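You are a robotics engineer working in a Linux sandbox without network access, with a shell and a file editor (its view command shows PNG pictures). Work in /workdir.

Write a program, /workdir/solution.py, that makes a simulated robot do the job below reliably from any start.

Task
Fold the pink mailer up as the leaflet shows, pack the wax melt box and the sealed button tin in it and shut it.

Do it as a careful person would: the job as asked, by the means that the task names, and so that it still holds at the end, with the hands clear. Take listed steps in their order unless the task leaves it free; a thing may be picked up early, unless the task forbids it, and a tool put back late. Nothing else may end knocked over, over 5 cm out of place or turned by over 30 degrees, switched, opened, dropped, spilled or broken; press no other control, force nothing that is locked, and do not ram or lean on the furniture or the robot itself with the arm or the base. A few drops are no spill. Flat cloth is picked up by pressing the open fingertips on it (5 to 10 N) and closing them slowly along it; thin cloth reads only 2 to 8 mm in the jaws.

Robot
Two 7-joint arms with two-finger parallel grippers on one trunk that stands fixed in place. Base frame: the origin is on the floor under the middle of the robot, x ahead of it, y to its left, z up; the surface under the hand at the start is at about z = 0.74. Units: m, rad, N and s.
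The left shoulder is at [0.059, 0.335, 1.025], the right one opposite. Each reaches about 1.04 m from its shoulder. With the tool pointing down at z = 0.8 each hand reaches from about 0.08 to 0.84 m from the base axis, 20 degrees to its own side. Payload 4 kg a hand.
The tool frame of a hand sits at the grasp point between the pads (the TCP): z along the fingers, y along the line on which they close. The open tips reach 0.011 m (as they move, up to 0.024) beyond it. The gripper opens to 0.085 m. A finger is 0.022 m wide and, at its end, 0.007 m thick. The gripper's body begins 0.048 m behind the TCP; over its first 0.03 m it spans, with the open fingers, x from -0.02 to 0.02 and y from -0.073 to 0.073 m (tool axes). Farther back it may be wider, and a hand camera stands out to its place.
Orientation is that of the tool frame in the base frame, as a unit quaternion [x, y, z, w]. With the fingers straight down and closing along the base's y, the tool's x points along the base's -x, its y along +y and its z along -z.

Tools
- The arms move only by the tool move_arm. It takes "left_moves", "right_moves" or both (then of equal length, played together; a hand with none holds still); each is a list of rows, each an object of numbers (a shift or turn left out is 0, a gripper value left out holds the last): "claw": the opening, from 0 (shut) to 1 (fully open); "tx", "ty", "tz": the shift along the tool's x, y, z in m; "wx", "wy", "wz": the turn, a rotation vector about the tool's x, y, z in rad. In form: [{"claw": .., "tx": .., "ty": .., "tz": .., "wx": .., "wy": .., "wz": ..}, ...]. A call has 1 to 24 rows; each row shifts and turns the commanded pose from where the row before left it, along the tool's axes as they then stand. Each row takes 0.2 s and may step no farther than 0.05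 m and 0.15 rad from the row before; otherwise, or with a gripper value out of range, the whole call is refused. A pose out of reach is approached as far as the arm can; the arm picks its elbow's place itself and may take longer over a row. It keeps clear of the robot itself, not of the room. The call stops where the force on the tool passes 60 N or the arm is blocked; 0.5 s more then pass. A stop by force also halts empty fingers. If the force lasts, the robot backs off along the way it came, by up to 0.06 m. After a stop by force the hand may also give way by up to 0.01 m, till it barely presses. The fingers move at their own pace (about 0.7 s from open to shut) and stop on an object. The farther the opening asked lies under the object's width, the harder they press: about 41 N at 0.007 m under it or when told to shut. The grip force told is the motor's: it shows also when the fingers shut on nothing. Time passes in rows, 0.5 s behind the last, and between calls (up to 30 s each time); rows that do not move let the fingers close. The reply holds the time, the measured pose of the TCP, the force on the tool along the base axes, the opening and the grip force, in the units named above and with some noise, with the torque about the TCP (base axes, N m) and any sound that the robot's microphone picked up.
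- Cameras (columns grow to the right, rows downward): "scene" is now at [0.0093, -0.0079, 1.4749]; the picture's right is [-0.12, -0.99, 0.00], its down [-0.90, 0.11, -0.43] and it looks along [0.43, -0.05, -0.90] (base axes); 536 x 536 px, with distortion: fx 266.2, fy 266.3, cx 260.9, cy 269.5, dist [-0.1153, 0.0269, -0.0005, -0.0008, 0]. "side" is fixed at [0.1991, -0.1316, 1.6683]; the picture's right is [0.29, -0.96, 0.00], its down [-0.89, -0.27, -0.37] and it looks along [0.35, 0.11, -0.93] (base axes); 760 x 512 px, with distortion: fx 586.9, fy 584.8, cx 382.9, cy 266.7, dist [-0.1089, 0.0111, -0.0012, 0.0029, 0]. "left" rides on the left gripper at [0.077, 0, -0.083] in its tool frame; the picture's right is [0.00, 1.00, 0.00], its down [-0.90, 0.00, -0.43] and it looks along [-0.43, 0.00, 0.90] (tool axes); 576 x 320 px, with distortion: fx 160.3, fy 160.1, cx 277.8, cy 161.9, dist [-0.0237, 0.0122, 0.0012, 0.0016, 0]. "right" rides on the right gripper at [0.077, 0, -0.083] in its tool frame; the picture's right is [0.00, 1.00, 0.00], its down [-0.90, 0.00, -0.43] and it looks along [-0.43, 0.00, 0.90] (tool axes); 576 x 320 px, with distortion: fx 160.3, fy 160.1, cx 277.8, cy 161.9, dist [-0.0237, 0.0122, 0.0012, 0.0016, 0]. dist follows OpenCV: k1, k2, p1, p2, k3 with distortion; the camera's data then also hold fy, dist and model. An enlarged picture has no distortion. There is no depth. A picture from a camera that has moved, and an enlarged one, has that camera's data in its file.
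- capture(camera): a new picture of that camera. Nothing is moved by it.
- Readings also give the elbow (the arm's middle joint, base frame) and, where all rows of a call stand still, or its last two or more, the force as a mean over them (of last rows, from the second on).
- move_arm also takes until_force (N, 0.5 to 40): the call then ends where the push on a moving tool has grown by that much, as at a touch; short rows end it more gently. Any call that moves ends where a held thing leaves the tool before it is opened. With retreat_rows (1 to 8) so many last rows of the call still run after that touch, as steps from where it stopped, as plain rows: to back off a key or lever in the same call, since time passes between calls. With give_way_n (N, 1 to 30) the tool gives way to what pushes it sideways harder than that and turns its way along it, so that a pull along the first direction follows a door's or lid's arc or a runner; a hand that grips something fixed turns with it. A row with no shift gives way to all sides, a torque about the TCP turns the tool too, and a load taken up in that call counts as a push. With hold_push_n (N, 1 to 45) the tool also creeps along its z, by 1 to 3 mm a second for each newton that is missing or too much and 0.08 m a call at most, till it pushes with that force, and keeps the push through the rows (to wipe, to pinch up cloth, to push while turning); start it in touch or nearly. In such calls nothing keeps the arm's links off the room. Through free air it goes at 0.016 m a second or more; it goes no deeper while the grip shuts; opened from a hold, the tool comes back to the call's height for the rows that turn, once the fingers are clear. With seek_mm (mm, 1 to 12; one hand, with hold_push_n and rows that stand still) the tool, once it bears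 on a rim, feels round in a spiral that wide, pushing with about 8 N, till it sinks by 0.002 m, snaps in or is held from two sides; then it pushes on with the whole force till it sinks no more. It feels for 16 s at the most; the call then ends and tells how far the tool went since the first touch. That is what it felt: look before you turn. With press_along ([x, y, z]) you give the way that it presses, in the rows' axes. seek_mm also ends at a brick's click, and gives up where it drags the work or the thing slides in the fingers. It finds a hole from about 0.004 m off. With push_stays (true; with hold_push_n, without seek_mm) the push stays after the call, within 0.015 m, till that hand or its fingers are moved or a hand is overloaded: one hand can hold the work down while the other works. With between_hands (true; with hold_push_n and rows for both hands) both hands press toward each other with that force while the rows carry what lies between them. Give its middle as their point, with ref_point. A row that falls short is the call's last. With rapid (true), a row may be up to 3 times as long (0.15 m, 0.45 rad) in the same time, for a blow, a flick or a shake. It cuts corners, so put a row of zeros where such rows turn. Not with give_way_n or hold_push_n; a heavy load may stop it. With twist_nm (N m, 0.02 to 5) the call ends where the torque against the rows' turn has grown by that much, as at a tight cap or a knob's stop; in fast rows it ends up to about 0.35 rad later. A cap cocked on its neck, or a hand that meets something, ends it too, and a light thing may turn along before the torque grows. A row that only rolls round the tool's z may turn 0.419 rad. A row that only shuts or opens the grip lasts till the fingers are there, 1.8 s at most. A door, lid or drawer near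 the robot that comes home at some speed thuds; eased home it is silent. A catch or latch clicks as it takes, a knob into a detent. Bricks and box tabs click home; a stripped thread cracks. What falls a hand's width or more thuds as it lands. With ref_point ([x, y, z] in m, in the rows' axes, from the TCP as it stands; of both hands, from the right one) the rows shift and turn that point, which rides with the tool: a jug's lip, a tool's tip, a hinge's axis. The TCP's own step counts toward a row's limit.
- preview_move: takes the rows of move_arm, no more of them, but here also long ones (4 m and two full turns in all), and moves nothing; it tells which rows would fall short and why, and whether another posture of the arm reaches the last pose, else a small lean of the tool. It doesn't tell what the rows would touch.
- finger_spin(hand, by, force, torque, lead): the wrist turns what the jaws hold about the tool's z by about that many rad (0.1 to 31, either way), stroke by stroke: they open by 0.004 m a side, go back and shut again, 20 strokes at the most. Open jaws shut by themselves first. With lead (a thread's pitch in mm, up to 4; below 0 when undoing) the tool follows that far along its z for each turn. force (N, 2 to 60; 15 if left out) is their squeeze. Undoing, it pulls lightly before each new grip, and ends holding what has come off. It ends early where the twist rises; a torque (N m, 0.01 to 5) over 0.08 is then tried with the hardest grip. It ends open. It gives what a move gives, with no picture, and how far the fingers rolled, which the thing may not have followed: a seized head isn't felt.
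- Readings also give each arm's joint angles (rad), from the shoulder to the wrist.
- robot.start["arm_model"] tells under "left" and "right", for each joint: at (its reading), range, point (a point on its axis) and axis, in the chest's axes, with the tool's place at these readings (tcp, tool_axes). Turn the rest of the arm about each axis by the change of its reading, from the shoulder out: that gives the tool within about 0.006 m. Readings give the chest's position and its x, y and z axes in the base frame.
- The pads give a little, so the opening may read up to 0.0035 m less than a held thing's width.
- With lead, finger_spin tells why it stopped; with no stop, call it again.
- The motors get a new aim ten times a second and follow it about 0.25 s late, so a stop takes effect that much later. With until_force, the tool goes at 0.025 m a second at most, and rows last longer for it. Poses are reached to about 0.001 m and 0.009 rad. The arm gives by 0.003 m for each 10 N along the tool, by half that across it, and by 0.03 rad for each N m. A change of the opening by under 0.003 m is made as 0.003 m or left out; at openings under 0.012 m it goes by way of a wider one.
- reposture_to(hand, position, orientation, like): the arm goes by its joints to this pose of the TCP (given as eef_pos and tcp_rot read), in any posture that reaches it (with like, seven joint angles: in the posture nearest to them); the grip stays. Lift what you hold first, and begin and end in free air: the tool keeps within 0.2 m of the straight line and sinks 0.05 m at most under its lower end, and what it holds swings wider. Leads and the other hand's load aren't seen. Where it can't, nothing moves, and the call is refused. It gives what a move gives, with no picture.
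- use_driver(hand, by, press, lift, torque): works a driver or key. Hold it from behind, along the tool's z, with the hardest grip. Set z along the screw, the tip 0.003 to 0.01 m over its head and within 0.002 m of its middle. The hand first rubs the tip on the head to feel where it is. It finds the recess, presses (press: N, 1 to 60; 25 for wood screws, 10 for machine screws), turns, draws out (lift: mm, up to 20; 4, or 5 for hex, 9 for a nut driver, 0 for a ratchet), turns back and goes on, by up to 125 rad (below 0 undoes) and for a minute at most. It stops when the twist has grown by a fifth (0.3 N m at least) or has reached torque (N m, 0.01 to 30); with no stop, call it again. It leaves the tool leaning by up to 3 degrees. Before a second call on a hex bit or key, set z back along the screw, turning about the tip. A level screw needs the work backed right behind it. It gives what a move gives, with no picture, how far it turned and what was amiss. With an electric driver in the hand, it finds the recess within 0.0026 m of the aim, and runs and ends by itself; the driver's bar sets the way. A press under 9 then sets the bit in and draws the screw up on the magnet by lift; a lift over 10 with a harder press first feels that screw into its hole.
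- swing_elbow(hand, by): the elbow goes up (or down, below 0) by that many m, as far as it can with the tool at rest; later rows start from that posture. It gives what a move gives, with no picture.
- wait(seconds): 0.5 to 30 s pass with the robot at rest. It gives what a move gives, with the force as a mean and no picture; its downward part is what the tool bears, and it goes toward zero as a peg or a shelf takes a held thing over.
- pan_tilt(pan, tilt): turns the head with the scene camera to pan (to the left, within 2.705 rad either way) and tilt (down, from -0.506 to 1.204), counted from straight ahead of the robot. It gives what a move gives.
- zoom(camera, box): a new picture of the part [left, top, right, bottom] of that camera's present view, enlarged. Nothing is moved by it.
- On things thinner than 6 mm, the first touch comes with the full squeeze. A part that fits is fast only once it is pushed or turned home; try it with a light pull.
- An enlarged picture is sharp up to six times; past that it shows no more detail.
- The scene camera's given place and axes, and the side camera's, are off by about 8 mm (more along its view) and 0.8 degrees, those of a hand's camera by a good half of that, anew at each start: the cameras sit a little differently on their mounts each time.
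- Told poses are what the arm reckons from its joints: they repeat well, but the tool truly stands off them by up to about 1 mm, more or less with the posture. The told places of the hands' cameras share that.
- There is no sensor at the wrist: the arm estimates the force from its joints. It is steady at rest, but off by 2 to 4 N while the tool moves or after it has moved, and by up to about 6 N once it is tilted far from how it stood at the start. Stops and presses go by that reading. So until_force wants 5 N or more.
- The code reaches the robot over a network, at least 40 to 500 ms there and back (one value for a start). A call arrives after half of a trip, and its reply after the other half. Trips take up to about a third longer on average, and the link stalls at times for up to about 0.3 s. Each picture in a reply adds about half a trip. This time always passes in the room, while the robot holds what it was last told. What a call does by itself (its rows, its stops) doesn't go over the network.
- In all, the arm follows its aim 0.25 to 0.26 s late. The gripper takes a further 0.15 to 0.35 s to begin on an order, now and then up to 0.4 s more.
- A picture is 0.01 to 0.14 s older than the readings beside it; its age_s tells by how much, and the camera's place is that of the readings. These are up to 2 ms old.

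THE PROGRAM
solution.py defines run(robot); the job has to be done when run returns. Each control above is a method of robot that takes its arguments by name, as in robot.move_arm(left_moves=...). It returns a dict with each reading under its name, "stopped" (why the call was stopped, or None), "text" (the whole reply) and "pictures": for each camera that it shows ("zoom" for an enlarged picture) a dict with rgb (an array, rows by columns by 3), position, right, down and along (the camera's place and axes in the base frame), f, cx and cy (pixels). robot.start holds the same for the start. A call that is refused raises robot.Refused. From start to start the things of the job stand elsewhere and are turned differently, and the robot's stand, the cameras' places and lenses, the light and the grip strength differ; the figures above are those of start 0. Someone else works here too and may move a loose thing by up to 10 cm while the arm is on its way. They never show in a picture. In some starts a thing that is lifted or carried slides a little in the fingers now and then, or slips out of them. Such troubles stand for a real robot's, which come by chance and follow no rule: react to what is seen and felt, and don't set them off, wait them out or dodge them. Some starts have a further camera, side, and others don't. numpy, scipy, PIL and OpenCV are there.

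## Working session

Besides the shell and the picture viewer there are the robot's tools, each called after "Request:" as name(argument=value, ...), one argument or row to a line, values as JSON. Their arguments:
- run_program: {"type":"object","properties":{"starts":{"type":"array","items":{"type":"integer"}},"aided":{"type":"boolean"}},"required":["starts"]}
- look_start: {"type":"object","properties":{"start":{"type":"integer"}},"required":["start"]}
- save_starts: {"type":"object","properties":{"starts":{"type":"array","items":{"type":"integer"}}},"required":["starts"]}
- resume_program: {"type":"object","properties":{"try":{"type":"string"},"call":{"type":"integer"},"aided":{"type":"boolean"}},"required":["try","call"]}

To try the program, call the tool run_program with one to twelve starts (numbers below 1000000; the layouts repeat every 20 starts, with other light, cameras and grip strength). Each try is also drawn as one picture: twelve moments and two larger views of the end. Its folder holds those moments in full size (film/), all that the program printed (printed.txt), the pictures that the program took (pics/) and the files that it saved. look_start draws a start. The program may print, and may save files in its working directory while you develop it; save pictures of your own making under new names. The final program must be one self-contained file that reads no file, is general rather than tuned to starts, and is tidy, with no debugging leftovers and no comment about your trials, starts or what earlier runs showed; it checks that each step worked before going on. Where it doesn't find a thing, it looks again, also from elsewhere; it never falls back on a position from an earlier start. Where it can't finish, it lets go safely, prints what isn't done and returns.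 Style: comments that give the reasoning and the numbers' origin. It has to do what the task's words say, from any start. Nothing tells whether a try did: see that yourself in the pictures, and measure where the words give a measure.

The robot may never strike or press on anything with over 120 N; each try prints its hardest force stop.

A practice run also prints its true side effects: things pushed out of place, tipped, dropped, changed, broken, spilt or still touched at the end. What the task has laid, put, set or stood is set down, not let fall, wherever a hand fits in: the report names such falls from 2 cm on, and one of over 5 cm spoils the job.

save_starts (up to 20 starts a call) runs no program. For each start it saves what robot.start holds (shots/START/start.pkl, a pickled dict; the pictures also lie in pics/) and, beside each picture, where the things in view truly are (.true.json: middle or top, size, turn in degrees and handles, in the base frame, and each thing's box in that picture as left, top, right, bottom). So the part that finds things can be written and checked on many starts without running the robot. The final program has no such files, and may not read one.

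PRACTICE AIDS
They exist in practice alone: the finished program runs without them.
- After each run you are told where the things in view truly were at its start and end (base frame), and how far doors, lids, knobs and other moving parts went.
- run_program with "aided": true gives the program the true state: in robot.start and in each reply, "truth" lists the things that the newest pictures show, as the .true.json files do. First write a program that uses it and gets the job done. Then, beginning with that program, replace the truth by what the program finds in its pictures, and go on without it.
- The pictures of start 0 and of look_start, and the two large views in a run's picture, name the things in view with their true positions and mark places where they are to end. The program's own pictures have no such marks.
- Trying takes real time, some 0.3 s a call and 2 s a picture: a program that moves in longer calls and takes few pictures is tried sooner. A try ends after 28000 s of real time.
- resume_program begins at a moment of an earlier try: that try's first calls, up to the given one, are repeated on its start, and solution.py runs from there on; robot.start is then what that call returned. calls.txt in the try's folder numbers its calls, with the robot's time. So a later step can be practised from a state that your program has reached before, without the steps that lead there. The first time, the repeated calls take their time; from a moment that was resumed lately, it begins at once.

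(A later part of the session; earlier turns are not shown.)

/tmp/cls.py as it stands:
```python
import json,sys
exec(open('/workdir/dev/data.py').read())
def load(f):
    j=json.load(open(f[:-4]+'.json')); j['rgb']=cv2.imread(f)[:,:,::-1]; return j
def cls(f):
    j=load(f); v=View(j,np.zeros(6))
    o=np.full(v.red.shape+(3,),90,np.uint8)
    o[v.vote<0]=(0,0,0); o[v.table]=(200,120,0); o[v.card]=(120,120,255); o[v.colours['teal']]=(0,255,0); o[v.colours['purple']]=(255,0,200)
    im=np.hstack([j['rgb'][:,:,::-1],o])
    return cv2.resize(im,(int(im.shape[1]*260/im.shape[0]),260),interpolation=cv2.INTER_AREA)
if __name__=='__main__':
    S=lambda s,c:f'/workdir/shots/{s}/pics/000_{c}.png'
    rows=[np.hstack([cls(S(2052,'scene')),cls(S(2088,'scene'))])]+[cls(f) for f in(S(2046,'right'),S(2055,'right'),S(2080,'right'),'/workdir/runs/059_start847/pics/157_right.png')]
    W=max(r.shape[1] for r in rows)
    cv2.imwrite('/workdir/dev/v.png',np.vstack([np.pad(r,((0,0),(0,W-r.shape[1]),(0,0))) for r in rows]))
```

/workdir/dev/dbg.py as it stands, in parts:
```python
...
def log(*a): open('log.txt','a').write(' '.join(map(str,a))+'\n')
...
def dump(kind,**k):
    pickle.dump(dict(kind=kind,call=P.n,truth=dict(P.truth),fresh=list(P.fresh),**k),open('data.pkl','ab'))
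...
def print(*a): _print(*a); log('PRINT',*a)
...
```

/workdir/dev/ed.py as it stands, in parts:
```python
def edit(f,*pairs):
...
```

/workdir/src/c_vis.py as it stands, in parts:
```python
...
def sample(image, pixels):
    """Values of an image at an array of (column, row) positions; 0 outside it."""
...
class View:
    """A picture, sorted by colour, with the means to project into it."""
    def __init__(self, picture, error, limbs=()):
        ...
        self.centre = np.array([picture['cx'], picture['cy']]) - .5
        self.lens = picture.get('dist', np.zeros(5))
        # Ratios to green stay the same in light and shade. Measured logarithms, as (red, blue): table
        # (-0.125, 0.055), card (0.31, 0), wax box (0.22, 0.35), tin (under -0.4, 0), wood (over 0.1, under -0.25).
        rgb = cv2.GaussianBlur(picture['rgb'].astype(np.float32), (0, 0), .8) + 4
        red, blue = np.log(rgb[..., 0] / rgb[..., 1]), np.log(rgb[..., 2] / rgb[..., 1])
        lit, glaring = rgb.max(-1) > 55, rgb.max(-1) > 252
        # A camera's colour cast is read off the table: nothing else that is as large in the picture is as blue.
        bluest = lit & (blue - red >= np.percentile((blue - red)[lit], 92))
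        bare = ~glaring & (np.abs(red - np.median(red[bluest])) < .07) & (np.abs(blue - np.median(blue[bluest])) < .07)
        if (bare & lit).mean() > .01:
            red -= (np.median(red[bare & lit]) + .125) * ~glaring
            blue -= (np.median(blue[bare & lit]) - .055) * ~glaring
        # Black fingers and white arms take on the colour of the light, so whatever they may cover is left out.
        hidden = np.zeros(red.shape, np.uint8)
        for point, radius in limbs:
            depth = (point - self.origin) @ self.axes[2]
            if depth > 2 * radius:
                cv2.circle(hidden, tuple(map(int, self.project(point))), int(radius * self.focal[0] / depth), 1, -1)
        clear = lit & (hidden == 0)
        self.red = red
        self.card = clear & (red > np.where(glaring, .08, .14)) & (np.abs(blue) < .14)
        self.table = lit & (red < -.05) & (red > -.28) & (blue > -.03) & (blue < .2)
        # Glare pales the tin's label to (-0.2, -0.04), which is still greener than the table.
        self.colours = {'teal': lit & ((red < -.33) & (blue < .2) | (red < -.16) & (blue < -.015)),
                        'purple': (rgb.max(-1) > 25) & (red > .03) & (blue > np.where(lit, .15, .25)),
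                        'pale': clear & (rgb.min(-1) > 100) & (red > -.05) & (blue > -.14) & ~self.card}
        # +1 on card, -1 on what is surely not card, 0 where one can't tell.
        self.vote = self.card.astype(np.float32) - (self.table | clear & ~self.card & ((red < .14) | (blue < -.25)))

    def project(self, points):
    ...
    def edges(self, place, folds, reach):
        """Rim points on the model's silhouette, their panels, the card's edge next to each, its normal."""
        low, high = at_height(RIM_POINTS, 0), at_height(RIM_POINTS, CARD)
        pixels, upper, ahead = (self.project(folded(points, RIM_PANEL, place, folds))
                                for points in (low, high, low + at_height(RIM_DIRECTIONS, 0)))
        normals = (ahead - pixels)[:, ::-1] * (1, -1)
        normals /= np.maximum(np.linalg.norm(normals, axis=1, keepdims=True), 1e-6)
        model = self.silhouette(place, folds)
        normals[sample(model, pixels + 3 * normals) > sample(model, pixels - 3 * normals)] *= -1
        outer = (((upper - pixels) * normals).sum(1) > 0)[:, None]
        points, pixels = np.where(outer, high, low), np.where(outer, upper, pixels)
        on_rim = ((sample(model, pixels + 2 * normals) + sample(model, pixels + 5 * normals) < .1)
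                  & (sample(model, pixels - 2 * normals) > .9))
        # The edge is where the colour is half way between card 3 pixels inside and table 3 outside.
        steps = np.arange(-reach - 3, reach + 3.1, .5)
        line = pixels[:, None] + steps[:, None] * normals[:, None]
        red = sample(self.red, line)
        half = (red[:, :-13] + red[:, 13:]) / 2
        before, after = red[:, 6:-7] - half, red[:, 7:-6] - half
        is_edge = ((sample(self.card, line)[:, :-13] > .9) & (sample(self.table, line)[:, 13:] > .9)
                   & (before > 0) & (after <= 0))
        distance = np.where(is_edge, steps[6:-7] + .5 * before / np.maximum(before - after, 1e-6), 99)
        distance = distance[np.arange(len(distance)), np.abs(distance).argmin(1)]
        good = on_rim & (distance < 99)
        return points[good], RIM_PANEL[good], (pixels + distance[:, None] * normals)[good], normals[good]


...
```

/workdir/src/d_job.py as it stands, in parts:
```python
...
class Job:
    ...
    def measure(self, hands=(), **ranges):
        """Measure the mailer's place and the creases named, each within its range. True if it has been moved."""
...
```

```bash
cd /workdir; cp src/c_vis.py /tmp/c_vis_cast.py; python3 - <<'E'
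exec(open('/workdir/dev/ed.py').read())
edit('src/c_vis.py',("""        self.table = lit & (red < -.05) & (red > -.28) & (blue > -.03) & (blue < .2)
""","""        self.table = lit & (red < np.where(glaring, -.03, -.05)) & (red > -.28) & (blue > -.03) & (blue < .2)
        # Strong glare burns card as white as paper, while the table stays tinted.
        self.maybe_card = self.card | clear & glaring & (red >= -.03) & (np.abs(blue) < .14)
"""),
("""        self.vote = self.card.astype(np.float32) - (self.table | clear & ~self.card & ((red < .14) | (blue < -.25)))
""","""        self.vote = np.float32(self.card) - (self.table | clear & ~self.maybe_card & ((red < .14) | (blue < -.25)))
"""),
("sample(self.card, line)[:, :-13]","sample(self.maybe_card, line)[:, :-13]"))
E
cat > /tmp/cmp.py <<'E'
import os; os.environ['OMP_NUM_THREADS']=os.environ['OPENBLAS_NUM_THREADS']='1'
import sys,pickle,glob,time,numpy as np,cv2
cv2.setNumThreads(1)
from multiprocessing import Pool
def env(vis):
    g={}
    for f in('/workdir/src/a_geo.py','/workdir/src/b_arms.py',vis,'/workdir/src/d_job.py'): exec(open(f).read(),g)
    return g
G={'old':env('/workdir/dev/src_059/c_vis.py'),'new':env('/workdir/src/c_vis.py')}
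def recs(d):
    f=open(d,'rb')
    while True:
        try: r=pickle.load(f)
        except EOFError: return
        if r.get('kind')=='measure': yield r
def burn(pic,target):
    if not target: return pic
    rgb=pic['rgb'].astype(np.float32); b=cv2.GaussianBlur(rgb,(0,0),1)
    t=(b[...,2]-b[...,0]>20)&(b[...,2]-b[...,0]<60)&(b[...,1]>80)
    g=target/np.percentile(b[...,1][t],70)
    return {**pic,'rgb':np.clip(rgb*max(g,1),0,255).astype(np.uint8)}
def work(a):
    d,mode=a; out=[]
    for r in recs(d):
        pics=[(burn(v[0],255*((mode=='scene' and i==0) or (mode=='hand' and i>0))),*v[1:]) for i,v in enumerate(r['views'])]
        if mode=='hand' and len(pics)==1: continue
        row=[]
        for k,g in G.items():
            j=g['Job'].__new__(g['Job']); j.arms=type('A',(),{})(); j.place,j.folds=r['before'][0].copy(),dict(r['before'][1]); j.holder=r['holder']
            vs=[g['View'](*a) for a in pics]; it=iter(vs[1:]); j.scene_view=lambda:vs[0]; j.hand_view=lambda s:next(it); e=0
            try: j.measure([0]*(len(vs)-1),**r['ranges'])
            except g['Failed']: e=1
            T=r['truth']; t=T['pink mailer']; dd=j.place-(t['centre'][0]*1000,t['centre'][1]*1000,t['yaw']); dd[2]=g['wrap'](dd[2])
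            row.append((e,np.hypot(*dd[:2]),abs(dd[2]),{n:(j.folds[n],T[n]['now'] if n in r['fresh'] else np.nan) for n in r['ranges']}))
        out.append((d.split('/')[-2],r['call'],r['step'],mode,row))
    return out
if __name__=='__main__':
    ds=[f'/workdir/runs/057_start{s}/data.pkl' for s in sys.argv[1].split(',')]
    with Pool(2) as p: R=sum(p.map(work,[(d,m) for m in sys.argv[2].split(',') for d in ds],1),[])
    pickle.dump(R,open('/tmp/cmp.pkl','wb'))
    for mode in sys.argv[2].split(','):
        for i,k in enumerate(G):
            rows=[r[4][i] for r in R if r[3]==mode]
            a=np.array([abs(x-y) for r in rows for x,y in r[3].values()]); a=a[a==a]
            print(mode,k,len(rows),'failed',sum(r[0] for r in rows),'place',np.percentile([r[1] for r in rows if not r[0]],[50,90,100]).round(1),'angles',np.percentile(a,[50,90,100]).round(1),'>12:',(a>12).sum())
    for r in R:
        n=r[4][1]; o=r[4][0]
        if n[0] or n[1]>4 or any(abs(x-y)>12 for x,y in n[3].values()): print(*r[:4],n[0],'%.1f/%.1f'%(n[1],o[1]),*['%s %.0f (old %.0f) true %.0f'%(k,v[0],o[3][k][0],v[1]) for k,v in n[3].items() if abs(v[0]-v[1])>12])
E
time python3 /tmp/cmp.py 16,18,29,34 none,scene,hand
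```

```text
none old 94 failed 0 place [0.8 1.5 3.3] angles [0.7 5.9 9.1] >12: 0
none new 94 failed 0 place [0.8 1.5 3.3] angles [0.7 5.9 9.1] >12: 0
scene old 94 failed 2 place [0.9 1.7 3.2] angles [ 0.7  5.9 10.4] >12: 0
scene new 94 failed 0 place [1.  1.6 3.2] angles [ 0.7  6.  10.4] >12: 0
hand old 64 failed 0 place [1.  1.7 3.1] angles [1.  5.7 9.2] >12: 0
hand new 64 failed 0 place [1.  1.7 2.9] angles [1.  5.4 9.1] >12: 0
real	2m33.847s
user	4m58.802s
sys	0m1.236s
```

```bash
cd /workdir; python3 - <<'E'
exec(open('/workdir/dev/ed.py').read())
edit('src/c_vis.py',("""        bluest = lit & (blue - red >= np.percentile((blue - red)[lit], 92))
        bare = ~glaring & (np.abs(red - np.median(red[bluest])) < .07) & (np.abs(blue - np.median(blue[bluest])) < .07)
        if (bare & lit).mean() > .01:
            red -= (np.median(red[bare & lit]) + .125) * ~glaring
            blue -= (np.median(blue[bare & lit]) - .055) * ~glaring
""","""        coolness = np.where(lit, blue - red, -np.inf)
        bluest = coolness >= np.percentile(coolness, 93, method='nearest')
        bare = lit & ~glaring & (np.hypot(red - np.median(red[bluest]), blue - np.median(blue[bluest])) < .08)
        if bare.mean() > .01:
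            red -= (np.median(red[bare]) + .125) * ~glaring
            blue -= (np.median(blue[bare]) - .055) * ~glaring
"""))
edit('src/c_vis.py',("np.where(lit, blue - red, -np.inf)","np.where(lit, blue - red, -1)"),(", 93, method='nearest')",", 93)"))
E
cat > /tmp/cast6.py <<'E'
import sys; sys.path.insert(0,'/tmp')
from cls import *
# after correction the table class must fill its usual share, in every start picture
out=[]
for d in glob.glob('/workdir/shots/*'):
    s=pickle.load(open(d+'/start.pkl','rb'))
    for cam in('scene','left','right'):
        p=s['pictures'][cam]; v=View(p,np.zeros(6))
        rgb=cv2.GaussianBlur(p['rgb'].astype(np.float32),(0,0),.8)+4
        c=(np.log(rgb[...,0]/rgb[...,1])-v.red).ravel(); c=c[np.abs(c).argmax()]
        out.append((d.split('/')[-1],cam,round(float(c),2),round(float(v.table.mean()),2),round(float(v.card.mean()),3)))
for cam in('scene','left','right'):
    o=[x for x in out if x[1]==cam]
    print(sorted(o,key=lambda x:x[3])[:3],sorted(o,key=lambda x:-x[3])[:2]); print('   ',sorted(o,key=lambda x:-abs(x[2]))[:3])
E
python3 /tmp/cast6.py; python3 dev/mk.py final; awk 'length>120' solution.py; python3 -m pyflakes solution.py 2>&1 | head
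```

```text
[('2094', 'scene', 0.0, 0.07, 0.037), ('2097', 'scene', 0.06, 0.07, 0.042), ('2034', 'scene', -0.01, 0.07, 0.037)] [('2029', 'scene', 0.03, 0.16, 0.08), ('13', 'scene', 0.02, 0.16, 0.079)]
    [('2077', 'scene', -0.1, 0.13, 0.064), ('2016', 'scene', 0.08, 0.08, 0.058), ('2078', 'scene', 0.08, 0.13, 0.064)]
[('35', 'left', 0.03, 0.14, 0.079), ('2098', 'left', -0.02, 0.16, 0.098), ('2051', 'left', -0.04, 0.2, 0.093)] [('2055', 'left', -0.06, 0.46, 0.15), ('2083', 'left', 0.01, 0.44, 0.169)]
    [('2060', 'left', -0.08, 0.3, 0.096), ('2042', 'left', -0.08, 0.33, 0.15), ('2079', 'left', 0.08, 0.29, 0.108)]
[('2064', 'right', 0.03, 0.11, 0.081), ('2024', 'right', 0.03, 0.12, 0.075), ('2004', 'right', 0.01, 0.12, 0.08)] [('2063', 'right', -0.03, 0.32, 0.134), ('2038', 'right', 0.09, 0.32, 0.148)]
    [('2038', 'right', 0.09, 0.32, 0.148), ('2047', 'right', 0.08, 0.23, 0.182), ('14', 'right', -0.07, 0.23, 0.13)]
python3.13: No module named pyflakes
```

Request:
run_program(
  starts=[847,2052,2046,2080,2088,2055,2077,2042,2016,2012,2094,2032],
)

```text
start 847: the program ran to its end; ended at 736 s after 364 calls; force stops 0; side effects: none; picture: runs/065_start847/film.png
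truly, at the start (base frame, m): pink mailer middle [0.403, 0.038, 0.741], turned -83.0 degrees; wax melt box middle [0.443, 0.327, 0.748], turned 121.0 degrees; pink mailer inside top [0.407, 0.039, 0.743], turned -83.0 degrees; sealed button tin middle [0.58, -0.164, 0.748], turned 48.0 degrees; pink mailer right inner wall middle [0.426, -0.157, 0.741], turned to 0.0 degrees (shut 90.0, open 0.0); pink mailer right wall top middle [0.422, -0.122, 0.741], turned to 0.0 degrees (shut 90.0, open 0.0); pink mailer right back ear middle [0.499, -0.064, 0.741], turned to 0.0 degrees (shut 90.0, open 0.0); pink mailer left inner wall middle [0.38, 0.234, 0.741], turned to 0.0 degrees (shut 90.0, open 0.0); pink mailer left back ear middle [0.472, 0.161, 0.741], turned to 0.0 degrees (shut 90.0, open 0.0); pink mailer left wall top middle [0.384, 0.199, 0.741], turned to 0.0 degrees (shut 90.0, open 0.0); pink mailer right outer wall middle [0.417, -0.087, 0.741], turned to -0.0 degrees (shut 90.0, open 0.0); pink mailer left lid wing middle [0.557, 0.163, 0.741], turned to 0.0 degrees (shut 90.0, open 0.0); pink mailer left outer wall middle [0.388, 0.164, 0.741], turned to -0.0 degrees (shut 90.0, open 0.0); pink mailer right lid wing middle [0.582, -0.047, 0.741], turned to 0.0 degrees (shut 90.0, open 0.0); brass v letter middle [0.54, -0.377, 0.754], turned -90.0 degrees; brass diamond ornament middle [0.606, -0.377, 0.754], turned -90.0 degrees
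truly, at the end (base frame, m): pink mailer middle [0.457, 0.002, 0.741], turned -90.0 degrees; wax melt box middle [0.457, 0.043, 0.751], turned 0.0 degrees; pink mailer inside top [0.461, 0.002, 0.743], turned -90.0 degrees; sealed button tin middle [0.457, -0.017, 0.751], turned 45.0 degrees; brass v letter middle [0.54, -0.377, 0.754], turned -90.0 degrees; brass k letter middle [0.54, -0.427, 0.754], turned -90.0 degrees; corrugated card layer middle [0.379, 0.562, 0.754], turned -90.0 degrees; ribbed drying rack middle [0.42, 0.562, 0.746], turned -90.0 degrees; blue daisy blotter middle [0.462, 0.562, 0.754], turned -90.0 degrees; pink viola blotter middle [0.296, 0.562, 0.754], turned -90.0 degrees; brass diamond ornament middle [0.606, -0.377, 0.754], turned -90.0 degrees; brass e letter middle [0.606, -0.427, 0.754], turned -90.0 degrees; corrugated card layer middle [0.545, 0.562, 0.754], turned -90.0 degrees; pink mailer left wall top middle [0.456, 0.092, 0.806], turned to 92.9 degrees (shut 90.0, open 0.0); pink mailer right wall top middle [0.457, -0.089, 0.806], turned to 92.2 degrees (shut 90.0, open 0.0); green type tray middle [0.625, -0.402, 0.744], turned -90.0 degrees
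truly, parts that move: pink mailer right inner wall turns from 90 (shut) to 0 (open) degrees: 0 at the start, 0 to 110.2 on the way, 87.2 at the end; pink mailer right wall top turns from 90 (shut) to 0 (open) degrees: 0 at the start, 0 to 99.4 on the way, 92.2 at the end; pink mailer right back ear turns from 90 (shut) to 0 (open) degrees: 0 at the start, -68.8 to 168.6 on the way, 89.5 at the end; pink mailer left inner wall turns from 90 (shut) to 0 (open) degrees: 0 at the start, 0 to 110.3 on the way, 86.5 at the end; pink mailer left back ear turns from 90 (shut) to 0 (open) degrees: 0 at the start, -37.6 to 163.9 on the way, 89.5 at the end; pink mailer left wall top turns from 90 (shut) to 0 (open) degrees: 0 at the start, 0 to 99.1 on the way, 92.9 at the end; pink mailer right outer wall turns from 90 (shut) to 0 (open) degrees: -0 at the start, -0 to 90.4 on the way, 89.6 at the end; pink mailer left lid wing turns from 90 (shut) to 0 (open) degrees: 0 at the start, 0 to 172 on the way, 89.8 at the end
lay the blank out: it slipped out of the fingers
The mailer is folded, packed and shut.

start 2052: the program ran to its end; ended at 731 s after 329 calls; force stops 0; side effects: none; picture: runs/065_start2052/film.png
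truly, at the start (base frame, m): pink mailer middle [0.364, -0.053, 0.741], turned -56.0 degrees; wax melt box middle [0.627, 0.231, 0.748], turned 97.0 degrees; pink mailer inside top [0.367, -0.051, 0.743], turned -56.0 degrees; sealed button tin middle [0.611, -0.244, 0.748], turned -10.0 degrees; pink mailer tuck flap middle [0.57, 0.084, 0.741], turned to -0.0 degrees (shut 90.0, open 0.0); pink mailer left lid wing middle [0.445, 0.128, 0.741], turned to 0.0 degrees (shut 90.0, open 0.0); pink mailer right inner wall middle [0.473, -0.217, 0.741], turned to 0.0 degrees (shut 90.0, open 0.0); pink mailer lid middle [0.504, 0.04, 0.741], turned to -0.0 degrees (shut 90.0, open 0.0); pink mailer right wall top middle [0.454, -0.188, 0.741], turned to 0.0 degrees (shut 90.0, open 0.0); pink mailer right outer wall middle [0.434, -0.158, 0.741], turned to -0.0 degrees (shut 90.0, open 0.0); pink mailer right front ear middle [0.357, -0.194, 0.741], turned to -0.0 degrees (shut 90.0, open 0.0); pink mailer left back ear middle [0.371, 0.087, 0.741], turned to 0.0 degrees (shut 90.0, open 0.0); pink mailer back wall middle [0.435, -0.006, 0.741], turned to -0.0 degrees (shut 90.0, open 0.0); pink mailer right back ear middle [0.496, -0.101, 0.741], turned to 0.0 degrees (shut 90.0, open 0.0); pink mailer right lid wing middle [0.563, -0.048, 0.741], turned to 0.0 degrees (shut 90.0, open 0.0); corrugated card layer middle [0.545, 0.362, 0.754], turned -90.0 degrees
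truly, at the end (base frame, m): pink mailer middle [0.453, 0.002, 0.741], turned -90.0 degrees; wax melt box middle [0.452, 0.042, 0.751], turned 1.0 degrees; pink mailer inside top [0.457, 0.002, 0.743], turned -90.0 degrees; sealed button tin middle [0.451, -0.018, 0.751], turned 10.0 degrees; corrugated card layer middle [0.379, 0.362, 0.754], turned -90.0 degrees; ribbed drying rack middle [0.421, 0.362, 0.746], turned -90.0 degrees; blue daisy blotter middle [0.462, 0.362, 0.754], turned -90.0 degrees; pink viola blotter middle [0.296, 0.362, 0.754], turned -90.0 degrees; corrugated card layer middle [0.545, 0.362, 0.754], turned -90.0 degrees; brass wing nut middle [0.548, 0.498, 0.757], turned -90.0 degrees; flower press base middle [0.442, 0.57, 0.772], turned -90.0 degrees; pink mailer left wall top middle [0.452, 0.092, 0.806], turned to 92.9 degrees (shut 90.0, open 0.0); brass v letter middle [0.54, -0.577, 0.754], turned -90.0 degrees; pink mailer right wall top middle [0.454, -0.088, 0.807], turned to 89.8 degrees (shut 90.0, open 0.0); hardware block middle [0.548, 0.57, 0.747], turned -90.0 degrees; pink mailer left front ear middle [0.422, 0.092, 0.773], turned to 89.5 degrees (shut 90.0, open 0.0)
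truly, parts that move: pink mailer tuck flap turns from 90 (shut) to 0 (open) degrees: -0 at the start, -0 to 119.9 on the way, 88.2 at the end; pink mailer left lid wing turns from 90 (shut) to 0 (open) degrees: 0 at the start, 0 to 172 on the way, 91.4 at the end; pink mailer right inner wall turns from 90 (shut) to 0 (open) degrees: 0 at the start, 0 to 107.7 on the way, 89.5 at the end; pink mailer lid turns from 90 (shut) to 0 (open) degrees: -0 at the start, -58.5 to 91.4 on the way, 91.4 at the end; pink mailer right wall top turns from 90 (shut) to 0 (open) degrees: 0 at the start, 0 to 99.4 on the way, 89.8 at the end; pink mailer right outer wall turns from 90 (shut) to 0 (open) degrees: -0 at the start, -0 to 90.4 on the way, 89.6 at the end; pink mailer right front ear turns from 90 (shut) to 0 (open) degrees: -0 at the start, -2.9 to 168.3 on the way, 89.5 at the end; pink mailer left back ear turns from 90 (shut) to 0 (open) degrees: 0 at the start, -38.6 to 171.9 on the way, 89.5 at the end
The mailer is folded, packed and shut.

start 2046: the program ran to its end; ended at 716 s after 355 calls; force stops 0; side effects: none; picture: runs/065_start2046/film.png
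truly, at the start (base frame, m): pink mailer middle [0.438, 0.03, 0.741], turned -75.0 degrees; wax melt box middle [0.508, 0.25, 0.748], turned -140.0 degrees; pink mailer inside top [0.442, 0.031, 0.743], turned -75.0 degrees; sealed button tin middle [0.485, -0.26, 0.748], turned 30.0 degrees; pink mailer left back ear middle [0.489, 0.161, 0.741], turned to 0.0 degrees (shut 90.0, open 0.0); pink mailer left lid wing middle [0.572, 0.176, 0.741], turned to 0.0 degrees (shut 90.0, open 0.0); pink mailer left outer wall middle [0.405, 0.152, 0.741], turned to -0.0 degrees (shut 90.0, open 0.0); pink mailer left wall top middle [0.395, 0.186, 0.741], turned to 0.0 degrees (shut 90.0, open 0.0); pink mailer left inner wall middle [0.386, 0.22, 0.741], turned to 0.0 degrees (shut 90.0, open 0.0); pink mailer right inner wall middle [0.489, -0.16, 0.741], turned to 0.0 degrees (shut 90.0, open 0.0); pink mailer right wall top middle [0.48, -0.126, 0.741], turned to 0.0 degrees (shut 90.0, open 0.0); pink mailer back wall middle [0.52, 0.052, 0.741], turned to -0.0 degrees (shut 90.0, open 0.0); pink mailer right front ear middle [0.387, -0.101, 0.741], turned to -0.0 degrees (shut 90.0, open 0.0); pink mailer right outer wall middle [0.471, -0.091, 0.741], turned to -0.0 degrees (shut 90.0, open 0.0); pink mailer lid middle [0.6, 0.074, 0.741], turned to -0.0 degrees (shut 90.0, open 0.0); pink mailer left front ear middle [0.328, 0.117, 0.741], turned to -0.0 degrees (shut 90.0, open 0.0)
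truly, at the end (base frame, m): pink mailer middle [0.458, 0.001, 0.741], turned -90.0 degrees; wax melt box middle [0.455, 0.042, 0.751], turned -179.0 degrees; pink mailer inside top [0.462, 0.001, 0.743], turned -90.0 degrees; sealed button tin middle [0.458, -0.019, 0.751], turned 41.0 degrees; pink viola blotter middle [0.346, 0.412, 0.754], turned -90.0 degrees; corrugated card layer middle [0.429, 0.412, 0.754], turned -90.0 degrees; ribbed drying rack middle [0.471, 0.412, 0.746], turned -90.0 degrees; blue daisy blotter middle [0.512, 0.412, 0.754], turned -90.0 degrees; corrugated card layer middle [0.595, 0.412, 0.754], turned -90.0 degrees; pink mailer left wall top middle [0.458, 0.091, 0.806], turned to 93.0 degrees (shut 90.0, open 0.0); brass v letter middle [0.59, -0.527, 0.754], turned -90.0 degrees; pink mailer right wall top middle [0.458, -0.089, 0.806], turned to 92.9 degrees (shut 90.0, open 0.0); flower press base middle [0.492, 0.62, 0.772], turned -90.0 degrees; brass wing nut middle [0.598, 0.548, 0.757], turned -90.0 degrees; pink mailer left front ear middle [0.429, 0.091, 0.773], turned to 89.5 degrees (shut 90.0, open 0.0); pink mailer right front ear middle [0.428, -0.089, 0.773], turned to 89.5 degrees (shut 90.0, open 0.0)
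truly, parts that move: pink mailer left back ear turns from 90 (shut) to 0 (open) degrees: 0 at the start, -32.2 to 165.4 on the way, 89.5 at the end; pink mailer left lid wing turns from 90 (shut) to 0 (open) degrees: 0 at the start, 0 to 172 on the way, 91.6 at the end; pink mailer left outer wall turns from 90 (shut) to 0 (open) degrees: -0 at the start, -0 to 90.4 on the way, 89.6 at the end; pink mailer left wall top turns from 90 (shut) to 0 (open) degrees: 0 at the start, 0 to 97.7 on the way, 93 at the end; pink mailer left inner wall turns from 90 (shut) to 0 (open) degrees: 0 at the start, 0 to 109.4 on the way, 86.4 at the end; pink mailer right inner wall turns from 90 (shut) to 0 (open) degrees: 0 at the start, 0 to 99.9 on the way, 86.4 at the end; pink mailer right wall top turns from 90 (shut) to 0 (open) degrees: 0 at the start, 0 to 99.3 on the way, 92.9 at the end; pink mailer back wall turns from 90 (shut) to 0 (open) degrees: -0 at the start, -0.3 to 157.4 on the way, 91.2 at the end
The mailer is folded, packed and shut.

start 2080: the program ran to its end; ended at 744 s after 336 calls; force stops 0; side effects: none; picture: runs/065_start2080/film.png
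truly, at the start (base frame, m): pink mailer middle [0.445, -0.039, 0.741], turned -104.0 degrees; wax melt box middle [0.638, 0.145, 0.748], turned -112.0 degrees; pink mailer inside top [0.449, -0.04, 0.743], turned -104.0 degrees; sealed button tin middle [0.598, -0.323, 0.748], turned -141.0 degrees; pink mailer left outer wall middle [0.475, 0.083, 0.741], turned to -0.0 degrees (shut 90.0, open 0.0); pink mailer left wall top middle [0.484, 0.118, 0.741], turned to 0.0 degrees (shut 90.0, open 0.0); pink mailer right inner wall middle [0.399, -0.231, 0.741], turned to 0.0 degrees (shut 90.0, open 0.0); pink mailer left front ear middle [0.391, 0.09, 0.741], turned to -0.0 degrees (shut 90.0, open 0.0); pink mailer left inner wall middle [0.492, 0.152, 0.741], turned to 0.0 degrees (shut 90.0, open 0.0); pink mailer right wall top middle [0.407, -0.196, 0.741], turned to 0.0 degrees (shut 90.0, open 0.0); pink mailer right back ear middle [0.5, -0.169, 0.741], turned to 0.0 degrees (shut 90.0, open 0.0); pink mailer left back ear middle [0.553, 0.051, 0.741], turned to 0.0 degrees (shut 90.0, open 0.0); pink mailer right outer wall middle [0.416, -0.162, 0.741], turned to -0.0 degrees (shut 90.0, open 0.0); pink mailer front wall middle [0.363, -0.019, 0.741], turned to 0.0 degrees (shut 90.0, open 0.0); pink mailer right lid wing middle [0.584, -0.182, 0.741], turned to 0.0 degrees (shut 90.0, open 0.0); pink mailer back wall middle [0.528, -0.059, 0.741], turned to -0.0 degrees (shut 90.0, open 0.0)
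truly, at the end (base frame, m): pink mailer middle [0.457, 0.001, 0.741], turned -91.0 degrees; wax melt box middle [0.46, 0.034, 0.751], turned 0.0 degrees; pink mailer inside top [0.461, 0.001, 0.743], turned -91.0 degrees; sealed button tin middle [0.457, -0.018, 0.751], turned -115.0 degrees; pink viola blotter middle [0.346, 0.362, 0.754], turned -90.0 degrees; corrugated card layer middle [0.429, 0.362, 0.754], turned -90.0 degrees; ribbed drying rack middle [0.471, 0.362, 0.746], turned -90.0 degrees; blue daisy blotter middle [0.512, 0.362, 0.754], turned -90.0 degrees; corrugated card layer middle [0.595, 0.362, 0.754], turned -90.0 degrees; flower press base middle [0.492, 0.57, 0.772], turned -90.0 degrees; brass wing nut middle [0.598, 0.498, 0.757], turned -90.0 degrees; pink mailer left wall top middle [0.458, 0.091, 0.806], turned to 92.0 degrees (shut 90.0, open 0.0); pink mailer right wall top middle [0.456, -0.089, 0.806], turned to 92.9 degrees (shut 90.0, open 0.0); pink mailer left front ear middle [0.428, 0.091, 0.773], turned to 89.5 degrees (shut 90.0, open 0.0); pink mailer left outer wall middle [0.458, 0.094, 0.774], turned to 89.6 degrees (shut 90.0, open 0.0); pink mailer right front ear middle [0.426, -0.089, 0.773], turned to 89.5 degrees (shut 90.0, open 0.0)
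truly, parts that move: pink mailer left outer wall turns from 90 (shut) to 0 (open) degrees: -0 at the start, -0 to 90.4 on the way, 89.6 at the end; pink mailer left wall top turns from 90 (shut) to 0 (open) degrees: 0 at the start, 0 to 99.2 on the way, 92 at the end; pink mailer right inner wall turns from 90 (shut) to 0 (open) degrees: 0 at the start, 0 to 101.7 on the way, 86.4 at the end; pink mailer left front ear turns from 90 (shut) to 0 (open) degrees: -0 at the start, -4.8 to 168.1 on the way, 89.5 at the end; pink mailer left inner wall turns from 90 (shut) to 0 (open) degrees: 0 at the start, 0 to 99.2 on the way, 87.4 at the end; pink mailer right wall top turns from 90 (shut) to 0 (open) degrees: 0 at the start, 0 to 99.4 on the way, 92.9 at the end; pink mailer right back ear turns from 90 (shut) to 0 (open) degrees: 0 at the start, -67.7 to 170.6 on the way, 89.5 at the end; pink mailer left back ear turns from 90 (shut) to 0 (open) degrees: 0 at the start, -36 to 168.7 on the way, 89.5 at the end
The mailer is folded, packed and shut.

start 2088: the program ran to its end; ended at 737 s after 345 calls; force stops 0; side effects: none; picture: runs/065_start2088/film.png
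truly, at the start (base frame, m): pink mailer middle [0.386, 0.097, 0.741], turned -95.0 degrees; wax melt box middle [0.577, 0.315, 0.748], turned 28.0 degrees; pink mailer inside top [0.39, 0.096, 0.743], turned -95.0 degrees; sealed button tin middle [0.571, -0.136, 0.748], turned -112.0 degrees; pink mailer right lid wing middle [0.546, -0.022, 0.741], turned to 0.0 degrees (shut 90.0, open 0.0); pink mailer right back ear middle [0.461, -0.023, 0.741], turned to 0.0 degrees (shut 90.0, open 0.0); pink mailer right wall top middle [0.373, -0.065, 0.741], turned to 0.0 degrees (shut 90.0, open 0.0); pink mailer right inner wall middle [0.371, -0.1, 0.741], turned to 0.0 degrees (shut 90.0, open 0.0); pink mailer right outer wall middle [0.376, -0.029, 0.741], turned to -0.0 degrees (shut 90.0, open 0.0); pink mailer lid middle [0.554, 0.083, 0.741], turned to -0.0 degrees (shut 90.0, open 0.0); pink mailer back wall middle [0.471, 0.09, 0.741], turned to -0.0 degrees (shut 90.0, open 0.0); pink mailer tuck flap middle [0.634, 0.077, 0.741], turned to -0.0 degrees (shut 90.0, open 0.0); pink mailer left inner wall middle [0.402, 0.293, 0.741], turned to 0.0 degrees (shut 90.0, open 0.0); pink mailer left wall top middle [0.4, 0.258, 0.741], turned to 0.0 degrees (shut 90.0, open 0.0); pink mailer left outer wall middle [0.397, 0.222, 0.741], turned to -0.0 degrees (shut 90.0, open 0.0); pink mailer left back ear middle [0.479, 0.203, 0.741], turned to 0.0 degrees (shut 90.0, open 0.0)
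truly, at the end (base frame, m): pink mailer middle [0.451, 0.001, 0.741], turned -90.0 degrees; wax melt box middle [0.45, 0.041, 0.751], turned 1.0 degrees; pink mailer inside top [0.455, 0.001, 0.743], turned -90.0 degrees; sealed button tin middle [0.45, -0.018, 0.751], turned -115.0 degrees; corrugated card layer middle [0.379, 0.512, 0.754], turned -90.0 degrees; ribbed drying rack middle [0.42, 0.512, 0.746], turned -90.0 degrees; blue daisy blotter middle [0.462, 0.512, 0.754], turned -90.0 degrees; brass v letter middle [0.54, -0.427, 0.754], turned -90.0 degrees; pink viola blotter middle [0.296, 0.512, 0.754], turned -90.0 degrees; brass k letter middle [0.54, -0.477, 0.754], turned -90.0 degrees; corrugated card layer middle [0.545, 0.512, 0.754], turned -90.0 degrees; brass diamond ornament middle [0.606, -0.427, 0.754], turned -90.0 degrees; brass e letter middle [0.606, -0.477, 0.754], turned -90.0 degrees; pink mailer left wall top middle [0.45, 0.091, 0.806], turned to 92.9 degrees (shut 90.0, open 0.0); pink mailer right wall top middle [0.451, -0.089, 0.806], turned to 92.9 degrees (shut 90.0, open 0.0); green type tray middle [0.625, -0.452, 0.744], turned -90.0 degrees
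truly, parts that move: pink mailer right lid wing turns from 90 (shut) to 0 (open) degrees: 0 at the start, -5.5 to 172 on the way, 92.3 at the end; pink mailer right back ear turns from 90 (shut) to 0 (open) degrees: 0 at the start, -75.5 to 172 on the way, 89.5 at the end; pink mailer right wall top turns from 90 (shut) to 0 (open) degrees: 0 at the start, -0.1 to 99.5 on the way, 92.9 at the end; pink mailer right inner wall turns from 90 (shut) to 0 (open) degrees: 0 at the start, -0.1 to 100.6 on the way, 86.5 at the end; pink mailer right outer wall turns from 90 (shut) to 0 (open) degrees: -0 at the start, -0.1 to 90.4 on the way, 89.6 at the end; pink mailer lid turns from 90 (shut) to 0 (open) degrees: -0 at the start, -60.2 to 91.4 on the way, 91.4 at the end; pink mailer back wall turns from 90 (shut) to 0 (open) degrees: -0 at the start, -0.4 to 161.5 on the way, 91.2 at the end; pink mailer tuck flap turns from 90 (shut) to 0 (open) degrees: -0 at the start, -0.4 to 120.2 on the way, 88.2 at the end
The mailer is folded, packed and shut.

start 2055: the program ran to its end; ended at 717 s after 340 calls; force stops 0; side effects: none; picture: runs/065_start2055/film.png
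truly, at the start (base frame, m): pink mailer middle [0.528, 0.031, 0.741], turned -115.0 degrees; wax melt box middle [0.72, 0.203, 0.748], turned -75.0 degrees; pink mailer inside top [0.532, 0.03, 0.743], turned -115.0 degrees; sealed button tin middle [0.621, -0.288, 0.748], turned 56.0 degrees; pink mailer left front ear middle [0.5, 0.169, 0.741], turned to -0.0 degrees (shut 90.0, open 0.0); pink mailer left outer wall middle [0.582, 0.145, 0.741], turned to -0.0 degrees (shut 90.0, open 0.0); pink mailer left wall top middle [0.597, 0.178, 0.741], turned to 0.0 degrees (shut 90.0, open 0.0); pink mailer left inner wall middle [0.612, 0.21, 0.741], turned to 0.0 degrees (shut 90.0, open 0.0); pink mailer front wall middle [0.451, 0.067, 0.741], turned to 0.0 degrees (shut 90.0, open 0.0); pink mailer left back ear middle [0.652, 0.098, 0.741], turned to 0.0 degrees (shut 90.0, open 0.0); corrugated card layer middle [0.479, 0.362, 0.754], turned -90.0 degrees; blue daisy blotter middle [0.562, 0.362, 0.754], turned -90.0 degrees; ribbed drying rack middle [0.521, 0.362, 0.746], turned -90.0 degrees; pink mailer right inner wall middle [0.444, -0.147, 0.741], turned to 0.0 degrees (shut 90.0, open 0.0); pink mailer right wall top middle [0.459, -0.115, 0.741], turned to 0.0 degrees (shut 90.0, open 0.0); pink mailer right back ear middle [0.556, -0.106, 0.741], turned to 0.0 degrees (shut 90.0, open 0.0)
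truly, at the end (base frame, m): pink mailer middle [0.453, 0.001, 0.741], turned -90.0 degrees; wax melt box middle [0.454, 0.042, 0.751], turned -180.0 degrees; pink mailer inside top [0.457, 0.001, 0.743], turned -90.0 degrees; sealed button tin middle [0.453, -0.018, 0.751], turned 87.0 degrees; pink viola blotter middle [0.396, 0.362, 0.754], turned -90.0 degrees; corrugated card layer middle [0.479, 0.362, 0.754], turned -90.0 degrees; ribbed drying rack middle [0.521, 0.362, 0.746], turned -90.0 degrees; blue daisy blotter middle [0.562, 0.362, 0.754], turned -90.0 degrees; pink mailer left wall top middle [0.453, 0.092, 0.806], turned to 92.9 degrees (shut 90.0, open 0.0); pink mailer right wall top middle [0.453, -0.089, 0.806], turned to 92.9 degrees (shut 90.0, open 0.0); flower press base middle [0.542, 0.57, 0.772], turned -90.0 degrees; corrugated card layer middle [0.645, 0.362, 0.754], turned -90.0 degrees; pink mailer left front ear middle [0.423, 0.091, 0.773], turned to 89.5 degrees (shut 90.0, open 0.0); pink mailer left outer wall middle [0.453, 0.095, 0.774], turned to 89.6 degrees (shut 90.0, open 0.0); pink mailer right front ear middle [0.423, -0.089, 0.773], turned to 89.5 degrees (shut 90.0, open 0.0); pink mailer right outer wall middle [0.453, -0.092, 0.774], turned to 89.6 degrees (shut 90.0, open 0.0)
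truly, parts that move: pink mailer left front ear turns from 90 (shut) to 0 (open) degrees: -0 at the start, -6.2 to 170.4 on the way, 89.5 at the end; pink mailer left outer wall turns from 90 (shut) to 0 (open) degrees: -0 at the start, -1.1 to 90.4 on the way, 89.6 at the end; pink mailer left wall top turns from 90 (shut) to 0 (open) degrees: 0 at the start, 0 to 99.2 on the way, 92.9 at the end; pink mailer left inner wall turns from 90 (shut) to 0 (open) degrees: 0 at the start, 0 to 100 on the way, 86.5 at the end; pink mailer front wall turns from 90 (shut) to 0 (open) degrees: 0 at the start, 0 to 137.9 on the way, 89.2 at the end; pink mailer left back ear turns from 90 (shut) to 0 (open) degrees: 0 at the start, -38 to 166.8 on the way, 89.5 at the end; pink mailer right inner wall turns from 90 (shut) to 0 (open) degrees: 0 at the start, 0 to 99.8 on the way, 86.5 at the end; pink mailer right wall top turns from 90 (shut) to 0 (open) degrees: 0 at the start, 0 to 99.5 on the way, 92.9 at the end
pack the button tin: the button tin has been moved
The mailer is folded, packed and shut.

start 2077: the program ran to its end; ended at 700 s after 345 calls; force stops 0; side effects: none; picture: runs/065_start2077/film.png
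truly, at the start (base frame, m): pink mailer middle [0.437, 0.087, 0.741], turned -67.0 degrees; wax melt box middle [0.661, 0.339, 0.748], turned -176.0 degrees; pink mailer inside top [0.441, 0.088, 0.743], turned -67.0 degrees; sealed button tin middle [0.482, -0.255, 0.748], turned -166.0 degrees; pink mailer left lid wing middle [0.551, 0.25, 0.741], turned to 0.0 degrees (shut 90.0, open 0.0); corrugated card layer middle [0.479, 0.512, 0.754], turned -90.0 degrees; pink mailer left back ear middle [0.47, 0.224, 0.741], turned to 0.0 degrees (shut 90.0, open 0.0); blue daisy blotter middle [0.562, 0.512, 0.754], turned -90.0 degrees; ribbed drying rack middle [0.521, 0.512, 0.746], turned -90.0 degrees; pink mailer left inner wall middle [0.36, 0.269, 0.741], turned to 0.0 degrees (shut 90.0, open 0.0); pink viola blotter middle [0.396, 0.512, 0.754], turned -90.0 degrees; pink mailer left wall top middle [0.374, 0.236, 0.741], turned to 0.0 degrees (shut 90.0, open 0.0); corrugated card layer middle [0.645, 0.512, 0.754], turned -90.0 degrees; pink mailer left outer wall middle [0.388, 0.203, 0.741], turned to -0.0 degrees (shut 90.0, open 0.0); pink mailer lid middle [0.592, 0.152, 0.741], turned to -0.0 degrees (shut 90.0, open 0.0); pink mailer right inner wall middle [0.513, -0.095, 0.741], turned to 0.0 degrees (shut 90.0, open 0.0)
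truly, at the end (base frame, m): pink mailer middle [0.455, 0.0, 0.741], turned -90.0 degrees; wax melt box middle [0.455, 0.035, 0.751], turned -1.0 degrees; pink mailer inside top [0.459, 0.0, 0.743], turned -90.0 degrees; sealed button tin middle [0.454, -0.019, 0.751], turned -160.0 degrees; pink viola blotter middle [0.396, 0.512, 0.754], turned -90.0 degrees; corrugated card layer middle [0.479, 0.512, 0.754], turned -90.0 degrees; ribbed drying rack middle [0.521, 0.512, 0.746], turned -90.0 degrees; blue daisy blotter middle [0.562, 0.512, 0.754], turned -90.0 degrees; pink mailer right wall top middle [0.454, -0.09, 0.806], turned to 91.2 degrees (shut 90.0, open 0.0); pink mailer left wall top middle [0.455, 0.09, 0.806], turned to 91.9 degrees (shut 90.0, open 0.0); brass v letter middle [0.64, -0.427, 0.754], turned -90.0 degrees; brass k letter middle [0.64, -0.477, 0.754], turned -90.0 degrees; pink mailer right front ear middle [0.424, -0.09, 0.773], turned to 89.5 degrees (shut 90.0, open 0.0); pink mailer left front ear middle [0.425, 0.09, 0.773], turned to 89.5 degrees (shut 90.0, open 0.0); pink mailer right outer wall middle [0.454, -0.094, 0.774], turned to 89.6 degrees (shut 90.0, open 0.0); pink mailer left outer wall middle [0.455, 0.093, 0.774], turned to 89.6 degrees (shut 90.0, open 0.0)
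truly, parts that move: pink mailer left lid wing turns from 90 (shut) to 0 (open) degrees: 0 at the start, 0 to 172 on the way, 89.6 at the end; pink mailer left back ear turns from 90 (shut) to 0 (open) degrees: 0 at the start, -40.5 to 169 on the way, 89.5 at the end; pink mailer left inner wall turns from 90 (shut) to 0 (open) degrees: 0 at the start, 0 to 110.2 on the way, 87.5 at the end; pink mailer left wall top turns from 90 (shut) to 0 (open) degrees: 0 at the start, 0 to 99.2 on the way, 91.9 at the end; pink mailer left outer wall turns from 90 (shut) to 0 (open) degrees: -0 at the start, -1.8 to 90.4 on the way, 89.6 at the end; pink mailer lid turns from 90 (shut) to 0 (open) degrees: -0 at the start, -59.5 to 91.4 on the way, 91.4 at the end; pink mailer right inner wall turns from 90 (shut) to 0 (open) degrees: 0 at the start, 0 to 105 on the way, 88.2 at the end; pink mailer tuck flap turns from 90 (shut) to 0 (open) degrees: -0 at the start, -0 to 120.3 on the way, 88.2 at the end
The mailer is folded, packed and shut.

start 2042: the program ran to its end; ended at 821 s after 324 calls; force stops 0; side effects: none; picture: runs/065_start2042/film.png
truly, at the start (base frame, m): pink mailer middle [0.449, 0.051, 0.741], turned -105.0 degrees; wax melt box middle [0.614, 0.274, 0.748], turned 165.0 degrees; pink mailer inside top [0.453, 0.05, 0.743], turned -105.0 degrees; sealed button tin middle [0.666, -0.203, 0.748], turned -160.0 degrees; pink mailer left inner wall middle [0.502, 0.241, 0.741], turned to 0.0 degrees (shut 90.0, open 0.0); pink mailer left wall top middle [0.492, 0.207, 0.741], turned to 0.0 degrees (shut 90.0, open 0.0); pink mailer left outer wall middle [0.483, 0.173, 0.741], turned to -0.0 degrees (shut 90.0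, open 0.0); pink mailer left front ear middle [0.399, 0.182, 0.741], turned to -0.0 degrees (shut 90.0, open 0.0); pink mailer left back ear middle [0.56, 0.138, 0.741], turned to 0.0 degrees (shut 90.0, open 0.0); pink mailer right inner wall middle [0.397, -0.139, 0.741], turned to 0.0 degrees (shut 90.0, open 0.0); pink mailer right back ear middle [0.5, -0.08, 0.741], turned to 0.0 degrees (shut 90.0, open 0.0); pink mailer right wall top middle [0.406, -0.105, 0.741], turned to 0.0 degrees (shut 90.0, open 0.0); pink mailer right lid wing middle [0.583, -0.096, 0.741], turned to 0.0 degrees (shut 90.0, open 0.0); pink mailer front wall middle [0.368, 0.074, 0.741], turned to -0.0 degrees (shut 90.0, open 0.0); pink mailer left lid wing middle [0.64, 0.108, 0.741], turned to 0.0 degrees (shut 90.0, open 0.0); pink mailer right outer wall middle [0.416, -0.07, 0.741], turned to -0.0 degrees (shut 90.0, open 0.0)
truly, at the end (base frame, m): pink mailer middle [0.455, 0.002, 0.741], turned -90.0 degrees; wax melt box middle [0.456, 0.044, 0.751], turned 1.0 degrees; pink mailer inside top [0.459, 0.002, 0.743], turned -90.0 degrees; sealed button tin middle [0.455, -0.017, 0.751], turned -141.0 degrees; pink viola blotter middle [0.396, 0.512, 0.754], turned -90.0 degrees; corrugated card layer middle [0.479, 0.512, 0.754], turned -90.0 degrees; ribbed drying rack middle [0.52, 0.512, 0.746], turned -90.0 degrees; blue daisy blotter middle [0.562, 0.512, 0.754], turned -90.0 degrees; pink mailer left wall top middle [0.455, 0.092, 0.806], turned to 92.3 degrees (shut 90.0, open 0.0); pink mailer right wall top middle [0.455, -0.089, 0.806], turned to 92.9 degrees (shut 90.0, open 0.0); brass v letter middle [0.64, -0.427, 0.754], turned -90.0 degrees; brass k letter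 middle [0.64, -0.477, 0.754], turned -90.0 degrees; pink mailer left front ear middle [0.425, 0.092, 0.773], turned to 89.5 degrees (shut 90.0, open 0.0); pink mailer left outer wall middle [0.455, 0.095, 0.774], turned to 89.6 degrees (shut 90.0, open 0.0); pink mailer right front ear middle [0.425, -0.089, 0.773], turned to 89.5 degrees (shut 90.0, open 0.0); pink mailer right outer wall middle [0.455, -0.092, 0.774], turned to 89.6 degrees (shut 90.0, open 0.0)
truly, parts that move: pink mailer left inner wall turns from 90 (shut) to 0 (open) degrees: 0 at the start, 0 to 99.2 on the way, 87.1 at the end; pink mailer left wall top turns from 90 (shut) to 0 (open) degrees: 0 at the start, 0 to 99.3 on the way, 92.3 at the end; pink mailer left outer wall turns from 90 (shut) to 0 (open) degrees: -0 at the start, -0 to 90.4 on the way, 89.6 at the end; pink mailer left front ear turns from 90 (shut) to 0 (open) degrees: -0 at the start, -4.9 to 166.3 on the way, 89.5 at the end; pink mailer left back ear turns from 90 (shut) to 0 (open) degrees: 0 at the start, -37.5 to 170.7 on the way, 89.5 at the end; pink mailer right inner wall turns from 90 (shut) to 0 (open) degrees: 0 at the start, 0 to 100 on the way, 86.5 at the end; pink mailer right back ear turns from 90 (shut) to 0 (open) degrees: 0 at the start, -68.8 to 171.3 on the way, 89.5 at the end; pink mailer right wall top turns from 90 (shut) to 0 (open) degrees: 0 at the start, 0 to 99.3 on the way, 92.9 at the end
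The mailer is folded, packed and shut.

start 2016: the program ran to its end; ended at 887 s after 378 calls; force stops 0; side effects: none; picture: runs/065_start2016/film.png
truly, at the start (base frame, m): pink mailer middle [0.39, 0.067, 0.741], turned -102.0 degrees; wax melt box middle [0.455, 0.369, 0.748], turned 107.0 degrees; pink mailer inside top [0.394, 0.066, 0.743], turned -102.0 degrees; sealed button tin middle [0.501, -0.154, 0.748], turned 51.0 degrees; pink mailer right lid wing middle [0.532, -0.072, 0.741], turned to 0.0 degrees (shut 90.0, open 0.0); pink mailer right back ear middle [0.448, -0.061, 0.741], turned to 0.0 degrees (shut 90.0, open 0.0); pink mailer lid middle [0.554, 0.032, 0.741], turned to -0.0 degrees (shut 90.0, open 0.0); pink mailer left inner wall middle [0.431, 0.26, 0.741], turned to 0.0 degrees (shut 90.0, open 0.0); pink mailer tuck flap middle [0.632, 0.015, 0.741], turned to -0.0 degrees (shut 90.0, open 0.0); pink mailer right wall top middle [0.356, -0.091, 0.741], turned to 0.0 degrees (shut 90.0, open 0.0); pink mailer right outer wall middle [0.363, -0.056, 0.741], turned to -0.0 degrees (shut 90.0, open 0.0); pink mailer back wall middle [0.473, 0.049, 0.741], turned to -0.0 degrees (shut 90.0, open 0.0); pink mailer right inner wall middle [0.348, -0.125, 0.741], turned to 0.0 degrees (shut 90.0, open 0.0); blue daisy blotter middle [0.462, 0.562, 0.754], turned -90.0 degrees; corrugated card layer middle [0.545, 0.562, 0.754], turned -90.0 degrees; pink mailer left wall top middle [0.424, 0.226, 0.741], turned to 0.0 degrees (shut 90.0, open 0.0)
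truly, at the end (base frame, m): pink mailer middle [0.449, 0.0, 0.741], turned -92.0 degrees; wax melt box middle [0.45, 0.043, 0.751], turned -1.0 degrees; pink mailer inside top [0.453, 0.0, 0.743], turned -92.0 degrees; sealed button tin middle [0.449, -0.019, 0.751], turned 133.0 degrees; brass v letter middle [0.54, -0.377, 0.754], turned -90.0 degrees; brass k letter middle [0.54, -0.427, 0.754], turned -90.0 degrees; corrugated card layer middle [0.379, 0.562, 0.754], turned -90.0 degrees; ribbed drying rack middle [0.421, 0.562, 0.746], turned -90.0 degrees; blue daisy blotter middle [0.462, 0.562, 0.754], turned -90.0 degrees; pink viola blotter middle [0.296, 0.562, 0.754], turned -90.0 degrees; brass diamond ornament middle [0.606, -0.377, 0.754], turned -90.0 degrees; brass e letter middle [0.606, -0.427, 0.754], turned -90.0 degrees; corrugated card layer middle [0.545, 0.562, 0.754], turned -90.0 degrees; pink mailer right wall top middle [0.446, -0.09, 0.806], turned to 92.4 degrees (shut 90.0, open 0.0); pink mailer left wall top middle [0.452, 0.09, 0.806], turned to 91.9 degrees (shut 90.0, open 0.0); green type tray middle [0.625, -0.402, 0.744], turned -90.0 degrees
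truly, parts that move: pink mailer right lid wing turns from 90 (shut) to 0 (open) degrees: 0 at the start, -6.1 to 172 on the way, 94.6 at the end; pink mailer right back ear turns from 90 (shut) to 0 (open) degrees: 0 at the start, -76.9 to 169.5 on the way, 89.5 at the end; pink mailer lid turns from 90 (shut) to 0 (open) degrees: -0 at the start, -60.8 to 91.4 on the way, 91.4 at the end; pink mailer left inner wall turns from 90 (shut) to 0 (open) degrees: 0 at the start, 0 to 99.6 on the way, 87.5 at the end; pink mailer tuck flap turns from 90 (shut) to 0 (open) degrees: -0 at the start, -0 to 123.2 on the way, 88.2 at the end; pink mailer right wall top turns from 90 (shut) to 0 (open) degrees: 0 at the start, -0.6 to 99.3 on the way, 92.4 at the end; pink mailer right outer wall turns from 90 (shut) to 0 (open) degrees: -0 at the start, -0.1 to 90.4 on the way, 89.6 at the end; pink mailer back wall turns from 90 (shut) to 0 (open) degrees: -0 at the start, -0.3 to 162 on the way, 91.2 at the end
pack the wax melt box: it slipped out of the fingers
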